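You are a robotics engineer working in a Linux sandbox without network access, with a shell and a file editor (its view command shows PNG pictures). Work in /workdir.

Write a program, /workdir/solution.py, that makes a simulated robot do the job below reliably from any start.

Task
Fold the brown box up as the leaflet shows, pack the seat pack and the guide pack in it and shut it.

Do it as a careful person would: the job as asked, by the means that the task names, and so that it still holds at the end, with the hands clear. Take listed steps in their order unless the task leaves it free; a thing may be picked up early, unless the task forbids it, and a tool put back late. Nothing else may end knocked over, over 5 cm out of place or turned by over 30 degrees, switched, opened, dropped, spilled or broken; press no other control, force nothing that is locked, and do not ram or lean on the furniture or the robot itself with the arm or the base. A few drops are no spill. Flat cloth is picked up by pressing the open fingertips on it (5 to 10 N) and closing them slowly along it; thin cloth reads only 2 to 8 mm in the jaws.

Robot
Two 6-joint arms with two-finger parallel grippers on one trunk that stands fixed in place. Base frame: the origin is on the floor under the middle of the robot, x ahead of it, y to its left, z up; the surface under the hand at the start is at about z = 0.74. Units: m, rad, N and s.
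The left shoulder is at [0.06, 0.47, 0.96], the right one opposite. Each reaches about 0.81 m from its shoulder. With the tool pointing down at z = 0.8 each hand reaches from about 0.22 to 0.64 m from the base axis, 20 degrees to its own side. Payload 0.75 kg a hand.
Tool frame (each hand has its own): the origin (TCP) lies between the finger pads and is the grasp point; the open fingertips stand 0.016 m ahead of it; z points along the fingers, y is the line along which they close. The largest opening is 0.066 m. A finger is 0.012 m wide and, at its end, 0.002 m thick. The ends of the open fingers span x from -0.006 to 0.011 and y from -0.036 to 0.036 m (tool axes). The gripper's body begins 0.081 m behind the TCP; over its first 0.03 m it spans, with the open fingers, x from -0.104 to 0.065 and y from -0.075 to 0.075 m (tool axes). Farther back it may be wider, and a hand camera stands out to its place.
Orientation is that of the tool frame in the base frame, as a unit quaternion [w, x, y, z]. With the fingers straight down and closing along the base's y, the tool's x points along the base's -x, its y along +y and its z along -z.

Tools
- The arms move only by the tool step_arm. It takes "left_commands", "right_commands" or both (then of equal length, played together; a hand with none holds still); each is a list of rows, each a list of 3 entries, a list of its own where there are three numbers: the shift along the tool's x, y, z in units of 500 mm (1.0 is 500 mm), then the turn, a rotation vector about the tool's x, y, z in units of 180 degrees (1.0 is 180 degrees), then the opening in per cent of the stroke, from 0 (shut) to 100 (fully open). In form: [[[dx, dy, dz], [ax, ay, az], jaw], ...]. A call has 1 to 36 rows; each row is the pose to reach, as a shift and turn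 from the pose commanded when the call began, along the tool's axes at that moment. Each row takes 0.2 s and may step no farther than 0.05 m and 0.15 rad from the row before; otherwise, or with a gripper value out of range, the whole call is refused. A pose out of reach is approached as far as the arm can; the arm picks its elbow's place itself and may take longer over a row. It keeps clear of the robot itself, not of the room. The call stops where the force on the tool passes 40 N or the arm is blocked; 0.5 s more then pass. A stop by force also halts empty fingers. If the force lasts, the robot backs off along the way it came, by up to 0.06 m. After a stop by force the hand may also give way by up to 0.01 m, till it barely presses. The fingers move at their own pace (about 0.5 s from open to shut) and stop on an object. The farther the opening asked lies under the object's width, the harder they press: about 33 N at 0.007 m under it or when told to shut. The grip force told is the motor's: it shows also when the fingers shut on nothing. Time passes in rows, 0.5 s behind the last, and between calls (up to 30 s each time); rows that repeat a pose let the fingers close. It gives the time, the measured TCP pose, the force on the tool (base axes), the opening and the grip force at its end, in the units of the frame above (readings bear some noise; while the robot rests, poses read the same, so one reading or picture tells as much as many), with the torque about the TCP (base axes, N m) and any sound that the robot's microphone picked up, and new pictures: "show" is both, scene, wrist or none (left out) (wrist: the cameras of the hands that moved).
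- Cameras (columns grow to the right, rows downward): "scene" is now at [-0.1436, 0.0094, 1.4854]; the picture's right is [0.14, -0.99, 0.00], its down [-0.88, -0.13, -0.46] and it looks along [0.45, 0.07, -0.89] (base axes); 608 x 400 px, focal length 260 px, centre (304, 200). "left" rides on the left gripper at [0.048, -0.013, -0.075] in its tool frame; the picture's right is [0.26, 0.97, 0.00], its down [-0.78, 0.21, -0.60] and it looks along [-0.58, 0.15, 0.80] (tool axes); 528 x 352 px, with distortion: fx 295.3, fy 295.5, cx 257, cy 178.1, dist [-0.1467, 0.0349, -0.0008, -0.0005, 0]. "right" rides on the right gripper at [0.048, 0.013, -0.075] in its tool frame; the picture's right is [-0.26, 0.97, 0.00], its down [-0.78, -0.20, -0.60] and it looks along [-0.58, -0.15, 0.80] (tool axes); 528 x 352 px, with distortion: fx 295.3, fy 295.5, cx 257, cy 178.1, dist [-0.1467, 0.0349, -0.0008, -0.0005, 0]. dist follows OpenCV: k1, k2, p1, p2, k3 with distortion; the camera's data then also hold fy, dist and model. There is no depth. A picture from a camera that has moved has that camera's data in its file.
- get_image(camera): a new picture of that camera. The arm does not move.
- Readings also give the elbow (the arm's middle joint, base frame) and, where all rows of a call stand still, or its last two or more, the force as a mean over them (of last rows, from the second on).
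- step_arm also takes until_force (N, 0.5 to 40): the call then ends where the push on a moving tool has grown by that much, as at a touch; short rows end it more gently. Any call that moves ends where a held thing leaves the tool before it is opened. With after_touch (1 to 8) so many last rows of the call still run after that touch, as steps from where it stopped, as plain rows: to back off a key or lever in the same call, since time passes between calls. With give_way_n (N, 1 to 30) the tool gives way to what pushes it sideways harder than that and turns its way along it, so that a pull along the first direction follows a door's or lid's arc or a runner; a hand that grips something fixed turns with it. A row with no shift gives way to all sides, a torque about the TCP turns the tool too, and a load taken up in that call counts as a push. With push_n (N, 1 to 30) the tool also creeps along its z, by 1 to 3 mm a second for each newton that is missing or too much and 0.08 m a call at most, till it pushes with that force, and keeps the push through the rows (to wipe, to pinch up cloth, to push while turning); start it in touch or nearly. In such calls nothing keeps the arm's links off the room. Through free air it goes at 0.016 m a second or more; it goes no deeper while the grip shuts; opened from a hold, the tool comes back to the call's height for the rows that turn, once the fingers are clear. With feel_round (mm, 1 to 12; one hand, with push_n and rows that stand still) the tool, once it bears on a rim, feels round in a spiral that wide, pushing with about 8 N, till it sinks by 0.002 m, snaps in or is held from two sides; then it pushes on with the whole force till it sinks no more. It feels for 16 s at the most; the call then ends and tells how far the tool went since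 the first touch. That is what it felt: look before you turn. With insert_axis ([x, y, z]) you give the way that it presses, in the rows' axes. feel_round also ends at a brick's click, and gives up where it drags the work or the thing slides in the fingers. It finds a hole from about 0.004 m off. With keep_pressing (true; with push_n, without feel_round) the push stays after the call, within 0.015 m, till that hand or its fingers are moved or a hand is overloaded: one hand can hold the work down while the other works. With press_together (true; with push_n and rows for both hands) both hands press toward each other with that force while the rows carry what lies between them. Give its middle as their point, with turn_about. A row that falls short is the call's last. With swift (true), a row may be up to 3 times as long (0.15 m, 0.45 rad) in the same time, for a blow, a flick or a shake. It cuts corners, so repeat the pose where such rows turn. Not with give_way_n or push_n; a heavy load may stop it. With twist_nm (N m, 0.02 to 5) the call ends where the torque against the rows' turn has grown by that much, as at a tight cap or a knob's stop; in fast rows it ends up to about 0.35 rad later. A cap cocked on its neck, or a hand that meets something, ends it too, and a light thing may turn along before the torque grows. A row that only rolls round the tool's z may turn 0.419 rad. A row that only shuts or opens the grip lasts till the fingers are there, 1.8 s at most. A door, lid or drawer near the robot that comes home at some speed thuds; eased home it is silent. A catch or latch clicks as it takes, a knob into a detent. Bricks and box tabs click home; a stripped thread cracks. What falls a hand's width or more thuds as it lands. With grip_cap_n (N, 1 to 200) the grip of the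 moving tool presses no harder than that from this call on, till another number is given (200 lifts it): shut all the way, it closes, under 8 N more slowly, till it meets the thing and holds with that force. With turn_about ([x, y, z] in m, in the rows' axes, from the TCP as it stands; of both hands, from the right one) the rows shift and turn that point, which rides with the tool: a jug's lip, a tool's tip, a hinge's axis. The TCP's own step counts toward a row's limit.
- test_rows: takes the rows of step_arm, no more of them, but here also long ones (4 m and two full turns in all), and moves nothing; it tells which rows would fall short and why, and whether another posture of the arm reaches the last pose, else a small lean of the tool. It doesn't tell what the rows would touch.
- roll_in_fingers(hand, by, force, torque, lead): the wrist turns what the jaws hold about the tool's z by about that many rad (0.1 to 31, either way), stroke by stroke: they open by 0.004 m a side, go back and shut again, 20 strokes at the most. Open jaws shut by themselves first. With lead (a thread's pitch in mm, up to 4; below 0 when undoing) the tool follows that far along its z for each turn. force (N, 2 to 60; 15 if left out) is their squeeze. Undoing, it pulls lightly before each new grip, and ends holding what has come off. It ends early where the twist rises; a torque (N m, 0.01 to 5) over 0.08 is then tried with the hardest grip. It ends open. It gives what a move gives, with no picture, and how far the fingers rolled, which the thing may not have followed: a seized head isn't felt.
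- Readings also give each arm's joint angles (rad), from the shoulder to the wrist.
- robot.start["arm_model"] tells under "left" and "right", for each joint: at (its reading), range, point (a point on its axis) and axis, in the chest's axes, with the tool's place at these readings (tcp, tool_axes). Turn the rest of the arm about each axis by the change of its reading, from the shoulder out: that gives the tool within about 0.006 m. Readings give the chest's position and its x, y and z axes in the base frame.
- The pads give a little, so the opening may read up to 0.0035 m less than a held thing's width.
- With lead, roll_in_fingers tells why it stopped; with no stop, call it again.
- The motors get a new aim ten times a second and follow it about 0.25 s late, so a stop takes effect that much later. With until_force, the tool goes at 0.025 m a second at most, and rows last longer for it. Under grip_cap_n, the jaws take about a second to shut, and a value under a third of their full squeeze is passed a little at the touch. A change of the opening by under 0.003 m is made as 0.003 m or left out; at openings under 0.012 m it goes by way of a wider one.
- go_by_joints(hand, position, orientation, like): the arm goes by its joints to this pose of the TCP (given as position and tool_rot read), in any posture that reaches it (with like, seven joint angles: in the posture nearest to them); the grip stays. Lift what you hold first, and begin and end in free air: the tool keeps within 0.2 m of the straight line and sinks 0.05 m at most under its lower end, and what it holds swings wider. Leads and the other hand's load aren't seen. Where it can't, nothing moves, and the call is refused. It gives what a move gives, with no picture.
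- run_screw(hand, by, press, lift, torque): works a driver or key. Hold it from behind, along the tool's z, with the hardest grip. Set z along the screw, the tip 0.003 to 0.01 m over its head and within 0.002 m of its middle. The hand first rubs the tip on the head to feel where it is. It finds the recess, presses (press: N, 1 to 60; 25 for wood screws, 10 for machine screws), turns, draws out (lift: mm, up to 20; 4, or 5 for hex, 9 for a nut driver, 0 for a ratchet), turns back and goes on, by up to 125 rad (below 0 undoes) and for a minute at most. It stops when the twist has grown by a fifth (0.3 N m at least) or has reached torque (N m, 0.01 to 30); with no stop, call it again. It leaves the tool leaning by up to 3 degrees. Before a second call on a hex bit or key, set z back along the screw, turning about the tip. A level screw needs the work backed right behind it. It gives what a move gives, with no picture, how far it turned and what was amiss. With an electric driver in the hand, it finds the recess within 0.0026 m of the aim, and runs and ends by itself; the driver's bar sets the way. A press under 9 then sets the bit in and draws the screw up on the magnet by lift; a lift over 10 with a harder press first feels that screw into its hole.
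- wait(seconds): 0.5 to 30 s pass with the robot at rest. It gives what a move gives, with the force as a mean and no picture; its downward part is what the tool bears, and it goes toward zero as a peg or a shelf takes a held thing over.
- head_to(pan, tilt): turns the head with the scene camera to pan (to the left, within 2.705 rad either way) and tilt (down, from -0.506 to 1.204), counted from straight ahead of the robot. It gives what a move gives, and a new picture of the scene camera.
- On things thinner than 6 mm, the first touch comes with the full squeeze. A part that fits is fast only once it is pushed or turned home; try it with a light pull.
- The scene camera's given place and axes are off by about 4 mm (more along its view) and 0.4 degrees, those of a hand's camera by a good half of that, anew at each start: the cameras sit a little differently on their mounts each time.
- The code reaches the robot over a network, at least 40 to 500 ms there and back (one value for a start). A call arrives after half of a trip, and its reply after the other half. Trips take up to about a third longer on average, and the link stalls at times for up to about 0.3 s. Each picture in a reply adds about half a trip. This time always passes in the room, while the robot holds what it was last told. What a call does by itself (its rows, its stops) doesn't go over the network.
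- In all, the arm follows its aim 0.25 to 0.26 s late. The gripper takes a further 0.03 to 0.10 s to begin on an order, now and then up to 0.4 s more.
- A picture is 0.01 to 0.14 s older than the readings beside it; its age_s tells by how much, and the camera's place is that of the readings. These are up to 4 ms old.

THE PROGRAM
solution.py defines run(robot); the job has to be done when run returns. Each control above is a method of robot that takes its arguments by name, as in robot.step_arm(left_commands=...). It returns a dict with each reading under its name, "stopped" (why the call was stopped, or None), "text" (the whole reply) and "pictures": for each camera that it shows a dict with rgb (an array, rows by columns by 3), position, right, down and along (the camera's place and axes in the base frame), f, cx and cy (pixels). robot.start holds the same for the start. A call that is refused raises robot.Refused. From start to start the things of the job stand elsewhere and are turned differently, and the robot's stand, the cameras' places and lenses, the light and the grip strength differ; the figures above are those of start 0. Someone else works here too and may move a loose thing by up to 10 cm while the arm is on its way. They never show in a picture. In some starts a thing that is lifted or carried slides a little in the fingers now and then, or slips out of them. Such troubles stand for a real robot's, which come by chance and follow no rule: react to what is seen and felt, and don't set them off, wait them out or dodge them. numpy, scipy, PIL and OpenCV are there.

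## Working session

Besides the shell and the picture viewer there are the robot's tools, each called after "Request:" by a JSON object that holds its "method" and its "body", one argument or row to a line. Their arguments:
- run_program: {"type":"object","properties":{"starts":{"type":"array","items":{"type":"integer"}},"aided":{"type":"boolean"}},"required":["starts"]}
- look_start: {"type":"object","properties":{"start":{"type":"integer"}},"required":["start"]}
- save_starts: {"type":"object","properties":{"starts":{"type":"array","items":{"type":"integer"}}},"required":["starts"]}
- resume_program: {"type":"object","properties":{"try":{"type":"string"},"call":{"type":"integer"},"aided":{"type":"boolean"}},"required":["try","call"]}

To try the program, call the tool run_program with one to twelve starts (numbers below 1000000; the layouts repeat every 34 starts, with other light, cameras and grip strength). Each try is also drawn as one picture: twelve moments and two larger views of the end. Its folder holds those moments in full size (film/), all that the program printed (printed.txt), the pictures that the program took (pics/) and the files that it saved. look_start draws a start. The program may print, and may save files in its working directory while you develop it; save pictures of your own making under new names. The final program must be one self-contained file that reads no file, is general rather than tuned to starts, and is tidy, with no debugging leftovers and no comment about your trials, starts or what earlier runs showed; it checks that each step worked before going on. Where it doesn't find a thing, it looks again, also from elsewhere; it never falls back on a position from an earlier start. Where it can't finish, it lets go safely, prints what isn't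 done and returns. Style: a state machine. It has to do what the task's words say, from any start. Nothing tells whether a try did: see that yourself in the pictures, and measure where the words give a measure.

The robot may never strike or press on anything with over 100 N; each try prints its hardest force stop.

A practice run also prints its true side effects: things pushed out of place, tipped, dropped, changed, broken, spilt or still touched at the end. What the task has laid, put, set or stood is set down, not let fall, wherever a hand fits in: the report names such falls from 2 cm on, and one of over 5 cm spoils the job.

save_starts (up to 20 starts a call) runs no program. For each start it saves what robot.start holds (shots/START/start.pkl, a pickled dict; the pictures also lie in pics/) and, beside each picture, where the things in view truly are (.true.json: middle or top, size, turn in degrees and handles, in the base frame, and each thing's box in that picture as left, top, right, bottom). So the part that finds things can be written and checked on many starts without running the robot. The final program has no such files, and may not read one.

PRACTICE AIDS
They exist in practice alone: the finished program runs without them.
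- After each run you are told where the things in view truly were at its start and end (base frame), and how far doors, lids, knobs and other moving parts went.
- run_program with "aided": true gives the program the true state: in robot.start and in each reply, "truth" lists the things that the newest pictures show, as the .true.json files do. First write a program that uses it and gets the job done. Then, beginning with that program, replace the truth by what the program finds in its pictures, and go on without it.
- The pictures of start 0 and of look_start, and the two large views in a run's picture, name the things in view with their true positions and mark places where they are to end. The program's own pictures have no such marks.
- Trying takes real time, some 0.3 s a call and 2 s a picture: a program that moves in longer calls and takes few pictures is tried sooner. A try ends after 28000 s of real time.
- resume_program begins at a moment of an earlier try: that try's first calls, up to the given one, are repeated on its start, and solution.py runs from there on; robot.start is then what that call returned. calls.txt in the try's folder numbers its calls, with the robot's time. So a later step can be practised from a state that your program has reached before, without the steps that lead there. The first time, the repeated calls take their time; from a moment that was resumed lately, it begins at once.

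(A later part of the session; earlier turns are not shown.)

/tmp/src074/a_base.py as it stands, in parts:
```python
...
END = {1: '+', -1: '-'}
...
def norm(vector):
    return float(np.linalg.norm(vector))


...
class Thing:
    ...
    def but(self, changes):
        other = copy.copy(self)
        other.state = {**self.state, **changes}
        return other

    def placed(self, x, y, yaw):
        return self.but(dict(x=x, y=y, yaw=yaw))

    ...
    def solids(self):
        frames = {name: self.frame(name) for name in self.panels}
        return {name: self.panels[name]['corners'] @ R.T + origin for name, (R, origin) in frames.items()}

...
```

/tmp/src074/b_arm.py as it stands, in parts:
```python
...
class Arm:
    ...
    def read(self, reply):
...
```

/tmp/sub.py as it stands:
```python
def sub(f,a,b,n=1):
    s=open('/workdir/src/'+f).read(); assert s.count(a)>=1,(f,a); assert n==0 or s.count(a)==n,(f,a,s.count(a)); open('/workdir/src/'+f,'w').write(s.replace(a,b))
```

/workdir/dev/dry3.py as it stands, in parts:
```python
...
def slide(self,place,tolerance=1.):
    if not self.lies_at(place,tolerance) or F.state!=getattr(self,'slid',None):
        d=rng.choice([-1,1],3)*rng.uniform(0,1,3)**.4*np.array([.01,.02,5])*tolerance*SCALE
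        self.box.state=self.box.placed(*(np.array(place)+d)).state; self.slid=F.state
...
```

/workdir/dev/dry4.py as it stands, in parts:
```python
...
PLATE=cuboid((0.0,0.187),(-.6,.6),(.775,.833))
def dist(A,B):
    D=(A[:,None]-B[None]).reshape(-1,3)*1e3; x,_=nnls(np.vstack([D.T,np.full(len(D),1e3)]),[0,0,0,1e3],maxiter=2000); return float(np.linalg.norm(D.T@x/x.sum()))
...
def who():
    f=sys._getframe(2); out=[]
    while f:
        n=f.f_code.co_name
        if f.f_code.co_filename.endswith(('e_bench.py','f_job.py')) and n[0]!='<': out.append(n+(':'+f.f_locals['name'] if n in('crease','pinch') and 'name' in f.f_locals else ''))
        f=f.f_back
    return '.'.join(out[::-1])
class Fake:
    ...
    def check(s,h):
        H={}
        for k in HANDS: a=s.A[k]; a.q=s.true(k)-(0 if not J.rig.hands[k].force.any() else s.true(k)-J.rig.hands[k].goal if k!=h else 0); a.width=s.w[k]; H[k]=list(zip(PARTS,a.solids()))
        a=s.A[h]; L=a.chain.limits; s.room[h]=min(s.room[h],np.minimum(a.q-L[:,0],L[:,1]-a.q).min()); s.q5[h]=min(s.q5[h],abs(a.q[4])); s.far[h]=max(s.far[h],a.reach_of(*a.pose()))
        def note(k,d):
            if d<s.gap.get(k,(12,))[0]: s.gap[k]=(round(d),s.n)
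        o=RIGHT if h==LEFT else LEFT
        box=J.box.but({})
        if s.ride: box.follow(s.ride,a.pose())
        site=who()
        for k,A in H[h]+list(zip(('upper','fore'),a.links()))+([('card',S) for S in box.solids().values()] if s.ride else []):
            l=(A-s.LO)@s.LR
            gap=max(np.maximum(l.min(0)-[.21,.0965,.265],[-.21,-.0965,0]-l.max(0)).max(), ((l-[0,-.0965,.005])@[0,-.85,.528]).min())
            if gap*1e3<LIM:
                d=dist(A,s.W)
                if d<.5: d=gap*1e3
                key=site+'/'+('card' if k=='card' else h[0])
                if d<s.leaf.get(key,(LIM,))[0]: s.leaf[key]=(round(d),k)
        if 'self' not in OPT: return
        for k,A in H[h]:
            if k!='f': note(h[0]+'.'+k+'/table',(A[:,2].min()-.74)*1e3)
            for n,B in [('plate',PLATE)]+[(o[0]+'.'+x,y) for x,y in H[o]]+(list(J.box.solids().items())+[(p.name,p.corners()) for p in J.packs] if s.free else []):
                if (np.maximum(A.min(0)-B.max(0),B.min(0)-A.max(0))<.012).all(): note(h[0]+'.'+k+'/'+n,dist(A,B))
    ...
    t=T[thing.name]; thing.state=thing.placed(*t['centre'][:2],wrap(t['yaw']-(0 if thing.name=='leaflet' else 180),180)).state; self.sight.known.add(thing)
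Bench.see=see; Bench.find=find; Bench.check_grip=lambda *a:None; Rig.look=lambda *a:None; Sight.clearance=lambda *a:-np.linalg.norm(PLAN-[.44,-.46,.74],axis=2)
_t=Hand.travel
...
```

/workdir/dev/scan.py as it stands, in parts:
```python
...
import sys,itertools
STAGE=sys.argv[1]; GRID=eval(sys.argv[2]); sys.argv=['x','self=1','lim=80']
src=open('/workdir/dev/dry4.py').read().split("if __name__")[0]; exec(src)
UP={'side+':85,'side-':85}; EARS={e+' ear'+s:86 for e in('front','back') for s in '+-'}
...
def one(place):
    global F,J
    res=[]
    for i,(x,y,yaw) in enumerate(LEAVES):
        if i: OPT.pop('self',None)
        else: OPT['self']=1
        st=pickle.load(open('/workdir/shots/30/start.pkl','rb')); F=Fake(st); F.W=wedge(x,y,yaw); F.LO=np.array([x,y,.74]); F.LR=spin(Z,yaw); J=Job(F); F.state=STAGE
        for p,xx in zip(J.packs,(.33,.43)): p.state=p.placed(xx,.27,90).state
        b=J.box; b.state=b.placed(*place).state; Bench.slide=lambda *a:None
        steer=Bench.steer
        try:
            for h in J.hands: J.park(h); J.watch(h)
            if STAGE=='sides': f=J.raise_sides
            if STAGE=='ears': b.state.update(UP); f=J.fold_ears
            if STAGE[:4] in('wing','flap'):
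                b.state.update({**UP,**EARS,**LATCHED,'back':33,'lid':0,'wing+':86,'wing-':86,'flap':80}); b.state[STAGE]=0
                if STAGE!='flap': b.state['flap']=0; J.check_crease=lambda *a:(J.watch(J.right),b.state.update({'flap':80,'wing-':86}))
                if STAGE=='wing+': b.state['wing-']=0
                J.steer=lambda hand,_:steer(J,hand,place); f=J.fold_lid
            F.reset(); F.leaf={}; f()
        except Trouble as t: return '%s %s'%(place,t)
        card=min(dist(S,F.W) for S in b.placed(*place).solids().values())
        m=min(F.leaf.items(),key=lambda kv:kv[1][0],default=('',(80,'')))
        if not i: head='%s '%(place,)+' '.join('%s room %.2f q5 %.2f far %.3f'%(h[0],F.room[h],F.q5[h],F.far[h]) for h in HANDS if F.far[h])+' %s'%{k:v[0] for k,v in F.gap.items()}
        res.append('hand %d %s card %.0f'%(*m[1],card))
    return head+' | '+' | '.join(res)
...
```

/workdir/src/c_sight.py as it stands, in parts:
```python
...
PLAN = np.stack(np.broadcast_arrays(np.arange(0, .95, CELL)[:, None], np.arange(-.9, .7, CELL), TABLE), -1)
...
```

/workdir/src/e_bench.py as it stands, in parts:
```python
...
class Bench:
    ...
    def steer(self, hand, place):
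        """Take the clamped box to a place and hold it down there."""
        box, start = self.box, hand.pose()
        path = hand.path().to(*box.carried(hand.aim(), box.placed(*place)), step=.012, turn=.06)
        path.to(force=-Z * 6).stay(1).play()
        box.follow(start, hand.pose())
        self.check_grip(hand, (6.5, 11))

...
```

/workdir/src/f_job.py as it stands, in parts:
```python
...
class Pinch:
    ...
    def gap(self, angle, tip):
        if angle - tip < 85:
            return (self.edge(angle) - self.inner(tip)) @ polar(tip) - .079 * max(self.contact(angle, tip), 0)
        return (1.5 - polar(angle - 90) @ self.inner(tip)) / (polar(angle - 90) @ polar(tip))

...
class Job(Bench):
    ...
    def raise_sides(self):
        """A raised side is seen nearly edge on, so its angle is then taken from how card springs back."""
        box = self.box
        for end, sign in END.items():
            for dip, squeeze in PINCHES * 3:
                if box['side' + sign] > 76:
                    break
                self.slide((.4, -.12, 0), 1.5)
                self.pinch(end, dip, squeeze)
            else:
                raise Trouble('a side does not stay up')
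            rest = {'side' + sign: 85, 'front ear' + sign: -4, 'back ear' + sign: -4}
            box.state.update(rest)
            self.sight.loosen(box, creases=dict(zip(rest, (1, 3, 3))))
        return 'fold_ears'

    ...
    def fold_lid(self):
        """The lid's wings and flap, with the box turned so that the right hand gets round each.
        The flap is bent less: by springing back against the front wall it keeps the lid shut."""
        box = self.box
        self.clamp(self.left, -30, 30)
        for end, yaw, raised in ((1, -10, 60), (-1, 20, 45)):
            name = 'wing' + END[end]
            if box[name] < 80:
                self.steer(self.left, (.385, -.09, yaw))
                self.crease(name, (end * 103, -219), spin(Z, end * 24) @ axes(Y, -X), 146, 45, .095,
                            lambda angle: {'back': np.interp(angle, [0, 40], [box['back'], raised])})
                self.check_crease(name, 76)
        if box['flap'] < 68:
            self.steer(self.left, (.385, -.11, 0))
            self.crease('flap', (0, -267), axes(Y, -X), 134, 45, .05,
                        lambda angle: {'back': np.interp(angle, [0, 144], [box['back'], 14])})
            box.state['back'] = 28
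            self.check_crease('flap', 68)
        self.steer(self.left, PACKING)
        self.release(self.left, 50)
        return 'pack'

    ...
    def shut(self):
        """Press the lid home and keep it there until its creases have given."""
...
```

```bash
cd /workdir && python3 - <<'E'
s=open('dev/scan.py').read()
s=s.replace("STAGE=sys.argv[1]; GRID=eval(sys.argv[2]);","STAGE=sys.argv[1]; GRID=eval(sys.argv[2]); OTHER=float(sys.argv[3]) if len(sys.argv)>3 else 0;")
s=s.replace("""                if STAGE=='wing+': b.state['wing-']=0
""","""                if STAGE!='flap': b.state['wing-' if STAGE=='wing+' else 'wing+']=86
                before=b.but({} if STAGE=='flap' else {'wing-' if STAGE=='wing+' else 'wing+':OTHER,'back':30})
""")
s=s.replace("card=min(dist(S,F.W) for S in b.placed(*place).solids().values())","B=(before if STAGE[:4] in('wing','flap') else b).placed(*place); card=min(dist(S,F.W) for S in B.solids().values()); plate=min(dist(S,PLATE) for S in B.solids().values())")
s=s.replace("+' %s'%{k:v[0] for k,v in F.gap.items()}","+' plate %.0f %s'%(plate,{k:v[0] for k,v in F.gap.items() if k[:3]!='l.f'})")
s=s.replace("m=min(F.leaf.items(),","m=min([kv for kv in F.leaf.items() if kv[1][1]!='card'],")
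open('dev/scan.py','w').write(s)
E
echo far wing first; python3 dev/scan.py wing+ "[(.385,.375,.365),(-.09,),(-10,-15,-20)]" 0; python3 dev/scan.py wing- "[(.385,.37,.355),(-.09,),(20,14,8)]" 86
echo near wing first; python3 dev/scan.py wing- "[(.385,.37,.355),(-.09,),(20,14,8)]" 0; python3 dev/scan.py wing+ "[(.375,.365,.355),(-.09,),(-15,-20)]" 86; echo flap;  python3 dev/scan.py flap "[(.385,.365),(-.11,),(0,-6)]"
```

```text
far wing first
(0.385, -0.09, -10) l room 0.38 q5 0.61 far 0.512 r room 0.45 q5 0.50 far 0.504 plate 52 {} | hand -30 big card 61 | hand 41 big card 14
(0.385, -0.09, -15) l room 0.39 q5 0.55 far 0.507 r room 0.53 q5 0.50 far 0.485 plate 37 {} | hand 3 big card 72 | hand 66 big card 9
(0.385, -0.09, -20) l room 0.41 q5 0.49 far 0.502 r room 0.61 q5 0.48 far 0.465 plate 22 {} | hand 30 big card 75 | hand 80  card 7
(0.375, -0.09, -10) l room 0.39 q5 0.62 far 0.509 r room 0.47 q5 0.49 far 0.491 plate 42 {} | hand -20 big card 69 | hand 54 big card 24
(0.375, -0.09, -15) l room 0.41 q5 0.56 far 0.502 r room 0.55 q5 0.49 far 0.473 plate 27 {} | hand 15 big card 80 | hand 78 big card 19
(0.375, -0.09, -20) l room 0.42 q5 0.50 far 0.498 r room 0.62 q5 0.47 far 0.455 plate 12 {} | hand 40 big card 84 | hand 80  card 16
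(0.365, -0.09, -10) l room 0.40 q5 0.63 far 0.505 r room 0.49 q5 0.48 far 0.480 plate 32 {} | hand -9 big card 77 | hand 65 big card 34
(0.365, -0.09, -15) l room 0.42 q5 0.56 far 0.499 r room 0.57 q5 0.48 far 0.461 plate 17 {} | hand 27 big card 88 | hand 80  card 29
(0.365, -0.09, -20) l room 0.43 q5 0.50 far 0.494 r room 0.63 q5 0.45 far 0.442 plate 2 {} | hand 53 big card 94 | hand 80  card 26
(0.385, -0.09, 20) l room 0.16 q5 0.97 far 0.575 r room 0.65 q5 0.66 far 0.450 plate 93 {} | hand 75 rail card 26 | hand 80  card 27
(0.385, -0.09, 14) l room 0.22 q5 0.91 far 0.558 r room 0.50 q5 0.54 far 0.422 plate 97 {} | hand 80  card 40 | hand 80  card 32
(0.385, -0.09, 8) l room 0.27 q5 0.83 far 0.543 r room 0.34 q5 0.42 far 0.395 plate 103 {} | hand 80  card 54 | hand 80  card 30
(0.37, -0.09, 20) l room 0.18 q5 0.99 far 0.571 r room 0.59 q5 0.65 far 0.436 plate 78 {} | hand 80  card 38 | hand 80  card 42
(0.37, -0.09, 14) l room 0.24 q5 0.92 far 0.554 r room 0.45 q5 0.53 far 0.408 plate 82 {} | hand 80  card 52 | hand 80  card 47
(0.37, -0.09, 8) l room 0.29 q5 0.85 far 0.539 r room 0.29 q5 0.40 far 0.381 plate 88 {} | hand 80  card 67 | hand 80  card 44
(0.355, -0.09, 20) l room 0.20 q5 1.00 far 0.567 r room 0.54 q5 0.63 far 0.421 plate 63 {'l.cam/plate': 4} | hand 80  card 51 | hand 80  card 56
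(0.355, -0.09, 14) l room 0.26 q5 0.93 far 0.551 r room 0.40 q5 0.53 far 0.394 plate 67 {'l.cam/plate': 7} | hand 80  card 64 | hand 80  card 61
(0.355, -0.09, 8) l room 0.31 q5 0.86 far 0.535 r room 0.24 q5 0.38 far 0.367 plate 73 {'l.cam/plate': 10} | hand 80  card 80 | hand 80  card 59
near wing first
(0.385, -0.09, 20) l room 0.16 q5 0.97 far 0.575 r room 0.65 q5 0.66 far 0.450 plate 93 {} | hand 75 rail card 4 | hand 80  card 14
(0.385, -0.09, 14) l room 0.22 q5 0.91 far 0.558 r room 0.50 q5 0.54 far 0.422 plate 97 {} | hand 80  card 15 | hand 80  card 27
(0.385, -0.09, 8) l room 0.27 q5 0.83 far 0.543 r room 0.34 q5 0.42 far 0.395 plate 103 {} | hand 80  card 28 | hand 80  card 30
(0.37, -0.09, 20) l room 0.18 q5 0.99 far 0.571 r room 0.59 q5 0.65 far 0.436 plate 78 {} | hand 80  card 17 | hand 80  card 26
(0.37, -0.09, 14) l room 0.24 q5 0.92 far 0.554 r room 0.45 q5 0.53 far 0.408 plate 82 {} | hand 80  card 28 | hand 80  card 39
(0.37, -0.09, 8) l room 0.29 q5 0.85 far 0.539 r room 0.29 q5 0.40 far 0.381 plate 88 {} | hand 80  card 40 | hand 80  card 44
(0.355, -0.09, 20) l room 0.20 q5 1.00 far 0.567 r room 0.54 q5 0.63 far 0.421 plate 63 {'l.cam/plate': 4} | hand 80  card 29 | hand 80  card 39
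(0.355, -0.09, 14) l room 0.26 q5 0.93 far 0.551 r room 0.40 q5 0.53 far 0.394 plate 67 {'l.cam/plate': 7} | hand 80  card 40 | hand 80  card 52
(0.355, -0.09, 8) l room 0.31 q5 0.86 far 0.535 r room 0.24 q5 0.38 far 0.367 plate 73 {'l.cam/plate': 10} | hand 80  card 53 | hand 80  card 59
(0.375, -0.09, -15) l room 0.41 q5 0.56 far 0.502 r room 0.55 q5 0.49 far 0.473 plate 55 {} | hand 15 big card 80 | hand 78 big card 19
(0.375, -0.09, -20) l room 0.42 q5 0.50 far 0.498 r room 0.62 q5 0.47 far 0.455 plate 38 {} | hand 40 big card 84 | hand 80  card 16
(0.365, -0.09, -15) l room 0.42 q5 0.56 far 0.499 r room 0.57 q5 0.48 far 0.461 plate 45 {} | hand 27 big card 88 | hand 80  card 29
(0.365, -0.09, -20) l room 0.43 q5 0.50 far 0.494 r room 0.63 q5 0.45 far 0.442 plate 28 {} | hand 53 big card 94 | hand 80  card 26
(0.355, -0.09, -15) l room 0.43 q5 0.57 far 0.495 r room 0.57 q5 0.47 far 0.454 plate 35 {} | hand 33 big card 97 | hand 80  card 39
(0.355, -0.09, -20) l room 0.44 q5 0.51 far 0.490 r room 0.64 q5 0.45 far 0.435 plate 18 {} | hand 59 big card 104 | hand 80  card 36
flap
(0.385, -0.11, 0) l room 0.26 q5 0.74 far 0.547 r room 0.42 q5 0.83 far 0.460 plate 111 {} | hand 68 big card 61 | hand 80  card 24
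(0.385, -0.11, -6) l room 0.30 q5 0.66 far 0.537 r room 0.43 q5 0.77 far 0.457 plate 98 {} | hand 76 big card 70 | hand 80  card 18
(0.365, -0.11, 0) l room 0.28 q5 0.75 far 0.540 r room 0.45 q5 0.81 far 0.446 plate 91 {} | hand 80  card 80 | hand 80  card 44
(0.365, -0.11, -6) l room 0.32 q5 0.68 far 0.530 r room 0.46 q5 0.75 far 0.443 plate 78 {} | hand 80  card 89 | hand 80  card 38
```

```bash
cd /workdir && grep -n "self.slide((\|self.steer(self.left, (" /tmp/solution_074.py runs/076*/solution.py runs/079*/solution.py runs/083*/solution.py | grep "074\|start10[0-9]\|start116\|start124" | awk -F: '{print $1":"$3}' | sort -u | head -40; cat dev/short.sh; cat dev/build.py; for r in runs/087_start1*; do echo -n "$r: "; awk '/## .* raise_sides/,/## .* fold_ears/' $r/out.txt | grep -o "box\[[^]]*\]" | tr '\n' ' '; echo; done
```

```text
/tmp/solution_074.py:                self.slide((*(spot + spin(Z, yaw) @ Y * -CENTROID * 1e-3)[
/tmp/solution_074.py:                self.slide((.4, -.11, 0), 1.5)
/tmp/solution_074.py:                self.steer(self.left, (.385, -.09, yaw))
/tmp/solution_074.py:            self.slide((.385, -.055, 2), 1.5)
/tmp/solution_074.py:            self.steer(self.left, (.385, -.11, 0))
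/tmp/solution_074.py:        self.slide((.385, -.04, 0))
/tmp/solution_074.py:        self.slide((.39, -.19, 0))
runs/076_start102/solution.py:                self.slide((*(spot + spin(Z, yaw) @ Y * -CENTROID * 1e-3)[
runs/076_start102/solution.py:                self.slide((.4, -.11, 0), 1.5)
runs/076_start102/solution.py:                self.steer(self.left, (.385, -.09, yaw))
runs/076_start102/solution.py:            self.slide((.385, -.055, 2), 1.5)
runs/076_start102/solution.py:            self.steer(self.left, (.385, -.11, 0))
runs/076_start102/solution.py:        self.slide((.385, -.04, 0))
runs/076_start102/solution.py:        self.slide((.39, -.19, 0))
runs/076_start103/solution.py:                self.slide((*(spot + spin(Z, yaw) @ Y * -CENTROID * 1e-3)[
runs/076_start103/solution.py:                self.slide((.4, -.11, 0), 1.5)
runs/076_start103/solution.py:                self.steer(self.left, (.385, -.09, yaw))
runs/076_start103/solution.py:            self.slide((.385, -.055, 2), 1.5)
runs/076_start103/solution.py:            self.steer(self.left, (.385, -.11, 0))
runs/076_start103/solution.py:        self.slide((.385, -.04, 0))
runs/076_start103/solution.py:        self.slide((.39, -.19, 0))
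runs/076_start104/solution.py:                self.slide((*(spot + spin(Z, yaw) @ Y * -CENTROID * 1e-3)[
runs/076_start104/solution.py:                self.slide((.4, -.11, 0), 1.5)
runs/076_start104/solution.py:                self.steer(self.left, (.385, -.09, yaw))
runs/076_start104/solution.py:            self.slide((.385, -.055, 2), 1.5)
runs/076_start104/solution.py:            self.steer(self.left, (.385, -.11, 0))
runs/076_start104/solution.py:        self.slide((.385, -.04, 0))
runs/076_start104/solution.py:        self.slide((.39, -.19, 0))
runs/076_start105/solution.py:                self.slide((*(spot + spin(Z, yaw) @ Y * -CENTROID * 1e-3)[
runs/076_start105/solution.py:                self.slide((.4, -.11, 0), 1.5)
runs/076_start105/solution.py:                self.steer(self.left, (.385, -.09, yaw))
runs/076_start105/solution.py:            self.slide((.385, -.055, 2), 1.5)
runs/076_start105/solution.py:            self.steer(self.left, (.385, -.11, 0))
runs/076_start105/solution.py:        self.slide((.385, -.04, 0))
runs/076_start105/solution.py:        self.slide((.39, -.19, 0))
runs/076_start106/solution.py:                self.slide((*(spot + spin(Z, yaw) @ Y * -CENTROID * 1e-3)[
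runs/076_start106/solution.py:                self.slide((.4, -.11, 0), 1.5)
runs/076_start106/solution.py:                self.steer(self.left, (.385, -.09, yaw))
runs/076_start106/solution.py:            self.slide((.385, -.055, 2), 1.5)
runs/076_start106/solution.py:            self.steer(self.left, (.385, -.11, 0))
#!/bin/bash
cd /workdir; r=$(ls -d runs/*/ | tail -1 | cut -c6-8); r=${1:-$r}
for d in runs/${r}_*; do echo "${d#*start}: $(grep '^## end' $d/out.txt | cut -d' ' -f3-5) $(grep -E "^[a-z_]+:|Error|Not done" -A1 $d/out.txt | grep -v '^--' | sed -E 's/^## ([0-9]+).*/@\1;/' | cut -c1-110 | head -12 | tr '\n' ' ')"; done; date
"""build.py final | [until=STATE] [from=RUNDIR:CALL] [state=NAME] [extra=FILE] [NAME=value (upper case: a global)]"""
import sys,glob,pickle,re,py_compile
src='\n\n\n'.join(open(f).read().strip('\n') for f in sorted(glob.glob('/workdir/src/*.py')))+'\n'; o=dict(a.split('=',1) for a in sys.argv[1:] if '=' in a)
def load(f):
    out=[]; f=open(f,'rb')
    while True:
        try: out.append(pickle.load(f))
        except EOFError: return out
if 'final' not in sys.argv:
    res=None
    if 'from' in o:
        run,call=o['from'].split(':'); d,=glob.glob('/workdir/runs/%s'%run) or glob.glob('/workdir/runs/%s_*'%run); call=int(call)
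        S=[s for s in load(d+'/states.pkl') if s[0]==call and s[1]==o.get('state',s[1])]
        if S: res=pickle.dumps(S[-1])
        elif not glob.glob(d+'/marks.pkl'): res=pickle.dumps((call,o['state'],[s for s in load(d+'/fits.pkl') if s[0]==call][-1][4]))
        else: res=pickle.dumps((call,o['state'],[s for s in load(d+'/marks.pkl') if s[0]==call][-1][1]))
    job=src[src.index('class Job'):]; states=['look']+sorted(set(re.findall(r"return '(\w+)'",job))-{'done','look'})+['calibrate','recover']
    if 'extra' in o: src+=open(o['extra']).read()
    src+=open('/workdir/dev/wrap.py').read()+'STATES=%r\nUNTIL=%r\nRESUME=%r\n'%(states,o.get('until'),res)+''.join('%s=%s\n'%kv for kv in o.items() if kv[0].isupper())
open('/workdir/solution.py','w').write(src); py_compile.compile('/workdir/solution.py',doraise=True); print('built')
runs/087_start116: box[396 -127 -1] box[392 -126 -2] box[389 -126 -2] box[386 -127 -2] box[388 -128 -1] box[391 -128 -1] box[389 -128 -1] box[394 -126 -1] 
runs/087_start136: box[406 -122 -15] box[397 -120 -6] box[393 -119 -6] box[389 -121 -6] box[386 -122 -6] box[389 -124 -5] box[393 -124 -5] box[391 -124 -5] box[396 -123 -5] 
runs/087_start137: box[402 -125 -4] box[395 -124 -5] box[392 -124 -5] box[389 -126 -5] box[387 -127 -5] box[391 -127 -4] box[394 -126 -4] box[391 -126 -4] box[396 -125 -4] 
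runs/087_start138: box[383 -134 18] box[393 -128 8] box[398 -125 4] box[396 -126 4] box[392 -126 4] box[390 -126 3] box[386 -126 3] box[400 -125 1] box[396 -126 1] box[394 -127 1] box[397 -127 2] box[399 -127 2] box[397 -127 2] box[403 -126 1] box[401 -127 1] box[407 -125 2] 
runs/087_start139: box[400 -117 -2] box[398 -117 -2] box[395 -117 -2] box[396 -117 -2] box[394 -117 -3] box[391 -117 -3] box[389 -118 -3] box[394 -119 -2] box[399 -118 -2] box[396 -118 -2] box[403 -117 -2] 
runs/087_start140: box[397 -125 0] box[392 -125 -1] box[389 -126 -1] box[388 -127 -1] box[386 -128 -1] box[390 -127 -0] box[394 -126 0] box[393 -126 -0] box[398 -124 0] 
runs/087_start141: box[392 -127 4] box[395 -125 4] box[384 -126 4] box[377 -126 3] box[376 -126 3] box[372 -128 3] box[395 -125 1] box[385 -123 0] box[382 -124 0] box[396 -125 0] box[394 -125 -0] box[374 -126 -1] box[371 -127 -0] box[395 -124 0] box[392 -126 0] box[387 -129 0] box[390 -129 1] box[389 -131 1] box[395 -130 0] box[393 -130 0] box[398 -129 0] 
runs/087_start142: box[393 -119 9] box[393 -120 5] box[390 -120 5] box[388 -120 4] box[387 -120 4] box[384 -120 4] box[379 -122 4] box[394 -126 2] box[396 -127 2] box[394 -127 2] box[400 -126 2] box[397 -127 2] box[400 -125 2] box[404 -124 2] 
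runs/087_start143: box[402 -125 3] box[399 -125 3] box[396 -124 2] box[390 -127 1] box[386 -128 2] box[383 -131 1] box[386 -131 2] box[388 -130 2] box[392 -129 2] box[390 -130 2] box[396 -128 2] 
runs/087_start144: box[388 -126 4] box[387 -126 4] box[382 -125 4] box[381 -127 4] box[377 -127 3] box[391 -126 1] box[387 -127 1] box[389 -128 1] box[391 -127 1] box[389 -128 2] box[394 -127 1] box[396 -127 2] 
runs/087_start145: box[401 -115 -2] box[396 -115 -3] box[395 -116 -3] box[399 -117 -2] box[403 -116 -2] box[401 -116 -2] box[407 -115 -2] 
runs/087_start146: box[473 -150 17] box[398 -124 5] box[395 -125 5] box[391 -124 4] box[392 -124 4] box[389 -124 4] box[370 -127 4] box[367 -128 4] box[396 -123 2] box[392 -125 2] box[389 -126 2] box[387 -127 2] box[391 -128 3] box[393 -127 3] box[391 -128 3] box[397 -126 2] box[395 -127 3] box[401 -125 3] 
```

```bash
cd /workdir && python3 - <<'E'
exec(open('/workdir/dev/sub.py').read())
sub('f_job.py',"self.slide((.4, -.12, 0), 1.5)","self.slide((.39 - end * .005, -.12, -4), 1.2)")
sub('f_job.py',"self.slide((.39, -.19, 0))","self.slide((.378, -.19, -3))")
sub('f_job.py',"""        for end, yaw, raised in ((1, -10, 60), (-1, 20, 45)):
            name = 'wing' + END[end]
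            if box[name] < 80:
                self.steer(self.left, (.385, -.09, yaw))
""","""        for end, place, raised in ((-1, (.37, -.09, 16), 45), (1, (.363, -.09, -20), 60)):
            name = 'wing' + END[end]
            if box[name] < 80:
                self.steer(self.left, place)
""")
sub('f_job.py',"self.steer(self.left, (.385, -.11, 0))","self.steer(self.left, (.375, -.11, 0))")
sub('f_job.py','''        """The lid's wings and flap, with the box turned so that the right hand gets round each.
        The flap is bent less: by springing back against the front wall it keeps the lid shut."""''','''        """The lid's wings and flap, with the box turned so that the right hand gets round each
        between the robot and the leaflet's stand. The flap is bent less: by springing back
        against the front wall it keeps the lid shut."""''')
s=open('dev/dry4.py').read()
s=s.replace("""                if d<.5: d=gap*1e3
""","""                if d<.5 and k=='card':
                    P=np.vstack([l[i]+(l[j]-l[i])*t for i in range(len(l)) for j in range(i) for t in np.linspace(0,1,12)]); d=-(np.array([.21,.0965])-np.abs(P[:,:2])).min(1).max()*1e3
                elif d<.5: d=gap*1e3
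""")
s=s.replace("Sight.clearance=lambda *a:-np.linalg.norm(PLAN-[.44,-.46,.74],axis=2)","Sight.clearance=lambda *a:np.minimum(np.linalg.norm(np.maximum(np.abs(((PLAN-F.LO)@F.LR)[...,:2])-[.21,.0965],0),axis=2),.3)")
s=s.replace("            if gap*1e3<LIM:","            if gap*1e3<s.leaf.get(site+'/'+('card' if k=='card' else h[0]),(LIM,))[0] or k=='card' and gap<0:")
open('dev/dry4.py','w').write(s)
E
time python3 dev/dry4.py lim=25; python3 dev/dry4.py 30 self=1 -v
```

```text
0 box [0.401, -0.208] -45 leaf (0.712, -0.148, -84.0): 
1 box [0.374, -0.203] -20 leaf (0.69, -0.135, -105.0): 
2 box [0.449, -0.182] 43 leaf (0.745, -0.137, -74.0): raise_sides.slide.drag/card 0 card
3 box [0.443, -0.014] -4 leaf (0.736, -0.153, -100.0): 
4 box [0.433, -0.099] -1 leaf (0.682, 0.006, -80.0): 
5 box [0.421, -0.208] 15 leaf (0.747, -0.167, -90.0): 
6 box [0.425, -0.033] 30 leaf (0.751, -0.127, -84.0): 
7 box [0.513, -0.122] 11 leaf (0.774, -0.152, -74.0): raise_sides.slide.drag/card 20 card
8 box [0.382, -0.108] 14 leaf (0.726, -0.2, -85.0): 
9 box [0.434, -0.109] -28 leaf (0.711, -0.221, -86.0): raise_sides.slide.drag/card 14 card
10 box [0.471, -0.151] 17 leaf (0.8, -0.092, -80.0): 
11 box [0.423, -0.222] -14 leaf (0.772, -0.08, -77.0): 
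12 box [0.529, -0.181] -178 leaf (0.844, -0.119, -104.0): 
13 box [0.391, -0.258] 4 leaf (0.675, -0.272, -88.0): 
14 box [0.477, -0.164] -6 leaf (0.781, -0.217, -102.0): 
15 box [0.431, -0.014] -25 leaf (0.756, -0.134, -71.0): raise_sides.slide.drag/card 13 card
16 box [0.436, -0.062] -2 leaf (0.733, -0.116, -108.0): 
17 box [0.388, 0.015] -5 leaf (0.701, -0.083, -109.0): 
18 box [0.376, 0.014] 34 leaf (0.688, -0.081, -80.0): raise_sides.slide.drag/card 3 card
19 box [0.368, -0.125] -29 leaf (0.713, -0.161, -80.0): 
20 box [0.342, -0.165] -165 leaf (0.656, -0.081, -82.0): 
21 box [0.505, -0.169] -13 leaf (0.81, -0.22, -90.0): 
22 box [0.398, -0.152] 31 leaf (0.726, -0.249, -90.0): raise_sides.slide.drag/card 13 card
23 box [0.433, -0.032] -14 leaf (0.705, -0.159, -107.0): 
24 box [0.408, -0.241] -18 leaf (0.708, -0.282, -93.0): 
25 box [0.364, -0.237] -127 leaf (0.673, -0.086, -98.0): turn_blank.slide.drag/card 6 card
26 box [0.509, -0.175] 6 leaf (0.779, -0.116, -80.0): 
27 box [0.478, -0.174] -140 leaf (0.757, -0.232, -83.0): turn_blank.slide.drag/card -18 card
28 box [0.375, -0.112] -5 leaf (0.682, -0.12, -97.0): 
29 box [0.492, -0.076] 3 leaf (0.779, -0.13, -102.0): 
30 box [0.351, -0.226] 1 leaf (0.636, -0.17, -103.0): raise_sides.slide.drag/card 13 card; raise_sides.pinch:side+/r 19 f; fold_ears.slide.drag/card 11 card; fold_ears.crease:back ear+.grip/r 25 rail; crease_front.slide.drag/card 8 card
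31 box [0.401, -0.123] -4 leaf (0.683, -0.168, -104.0): 
32 box [0.475, -0.171] -15 leaf (0.718, -0.058, -93.0): raise_sides.slide.drag/card 8 card
33 box [0.445, -0.096] 23 leaf (0.73, -0.133, -80.0): raise_sides.slide.drag/card 23 card
30 look 6s l room 0.54 q5 1.42 far 0.539; r room 0.71 q5 1.42 far 0.437; {}
30 calibrate 49s l room 0.40 q5 1.01 far 0.563; r room 0.71 q5 0.59 far 0.410; {}
30 clear_table 41s l room 0.43 q5 0.58 far 0.505; {}
30 turn_blank 0s  {}
30 raise_sides 187s r room 0.29 q5 0.50 far 0.545; {}
30 fold_ears 158s l room 0.33 q5 0.58 far 0.504; r room 0.22 q5 0.48 far 0.579; {'r.big/l.rail': (8, 92)}
30 crease_front 41s l room 0.34 q5 0.28 far 0.555; r room 0.42 q5 0.60 far 0.516; {}
30 crease_inner 23s l room 0.24 q5 0.50 far 0.558; {}
30 roll_front 32s l room 0.48 q5 0.44 far 0.471; r room 0.52 q5 0.53 far 0.453; {}
30 latch_front 40s l room 0.47 q5 0.77 far 0.472; r room 0.19 q5 0.54 far 0.577; {'r.f/l.rail': (11, 139)}
30 seat_front 51s l room 0.23 q5 1.20 far 0.584; {}
30 crease_back 36s r room 0.34 q5 0.30 far 0.570; {}
30 fold_lid 127s l room 0.24 q5 0.65 far 0.556; r room 0.44 q5 0.49 far 0.457; {}
30 pack 45s l room 0.32 q5 0.58 far 0.546; {}
30 shut 156s l room 0.63 q5 0.62 far 0.405; r room 0.26 q5 0.57 far 0.550; {}
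30 box [0.351, -0.226] 1 leaf (0.636, -0.17, -103.0): raise_sides.slide.drag/card 13 card; raise_sides.pinch:side+.approach.travel/r 30 f; raise_sides.pinch:side+/r 19 f; fold_ears.slide.drag/card 11 card; fold_ears.crease:back ear+.grip/r 25 rail; fold_ears.crease:back ear+/r 27 rail; fold_ears.crease:back ear+.release/r 33 big; crease_front.slide.drag/card 8 card; fold_lid.steer/card 34 card
real	1m59.717s
user	3m55.362s
sys	0m0.223s
```

```bash
cd /workdir && awk 'length>120' src/*.py; python3 dev/build.py
```

```text
built
```

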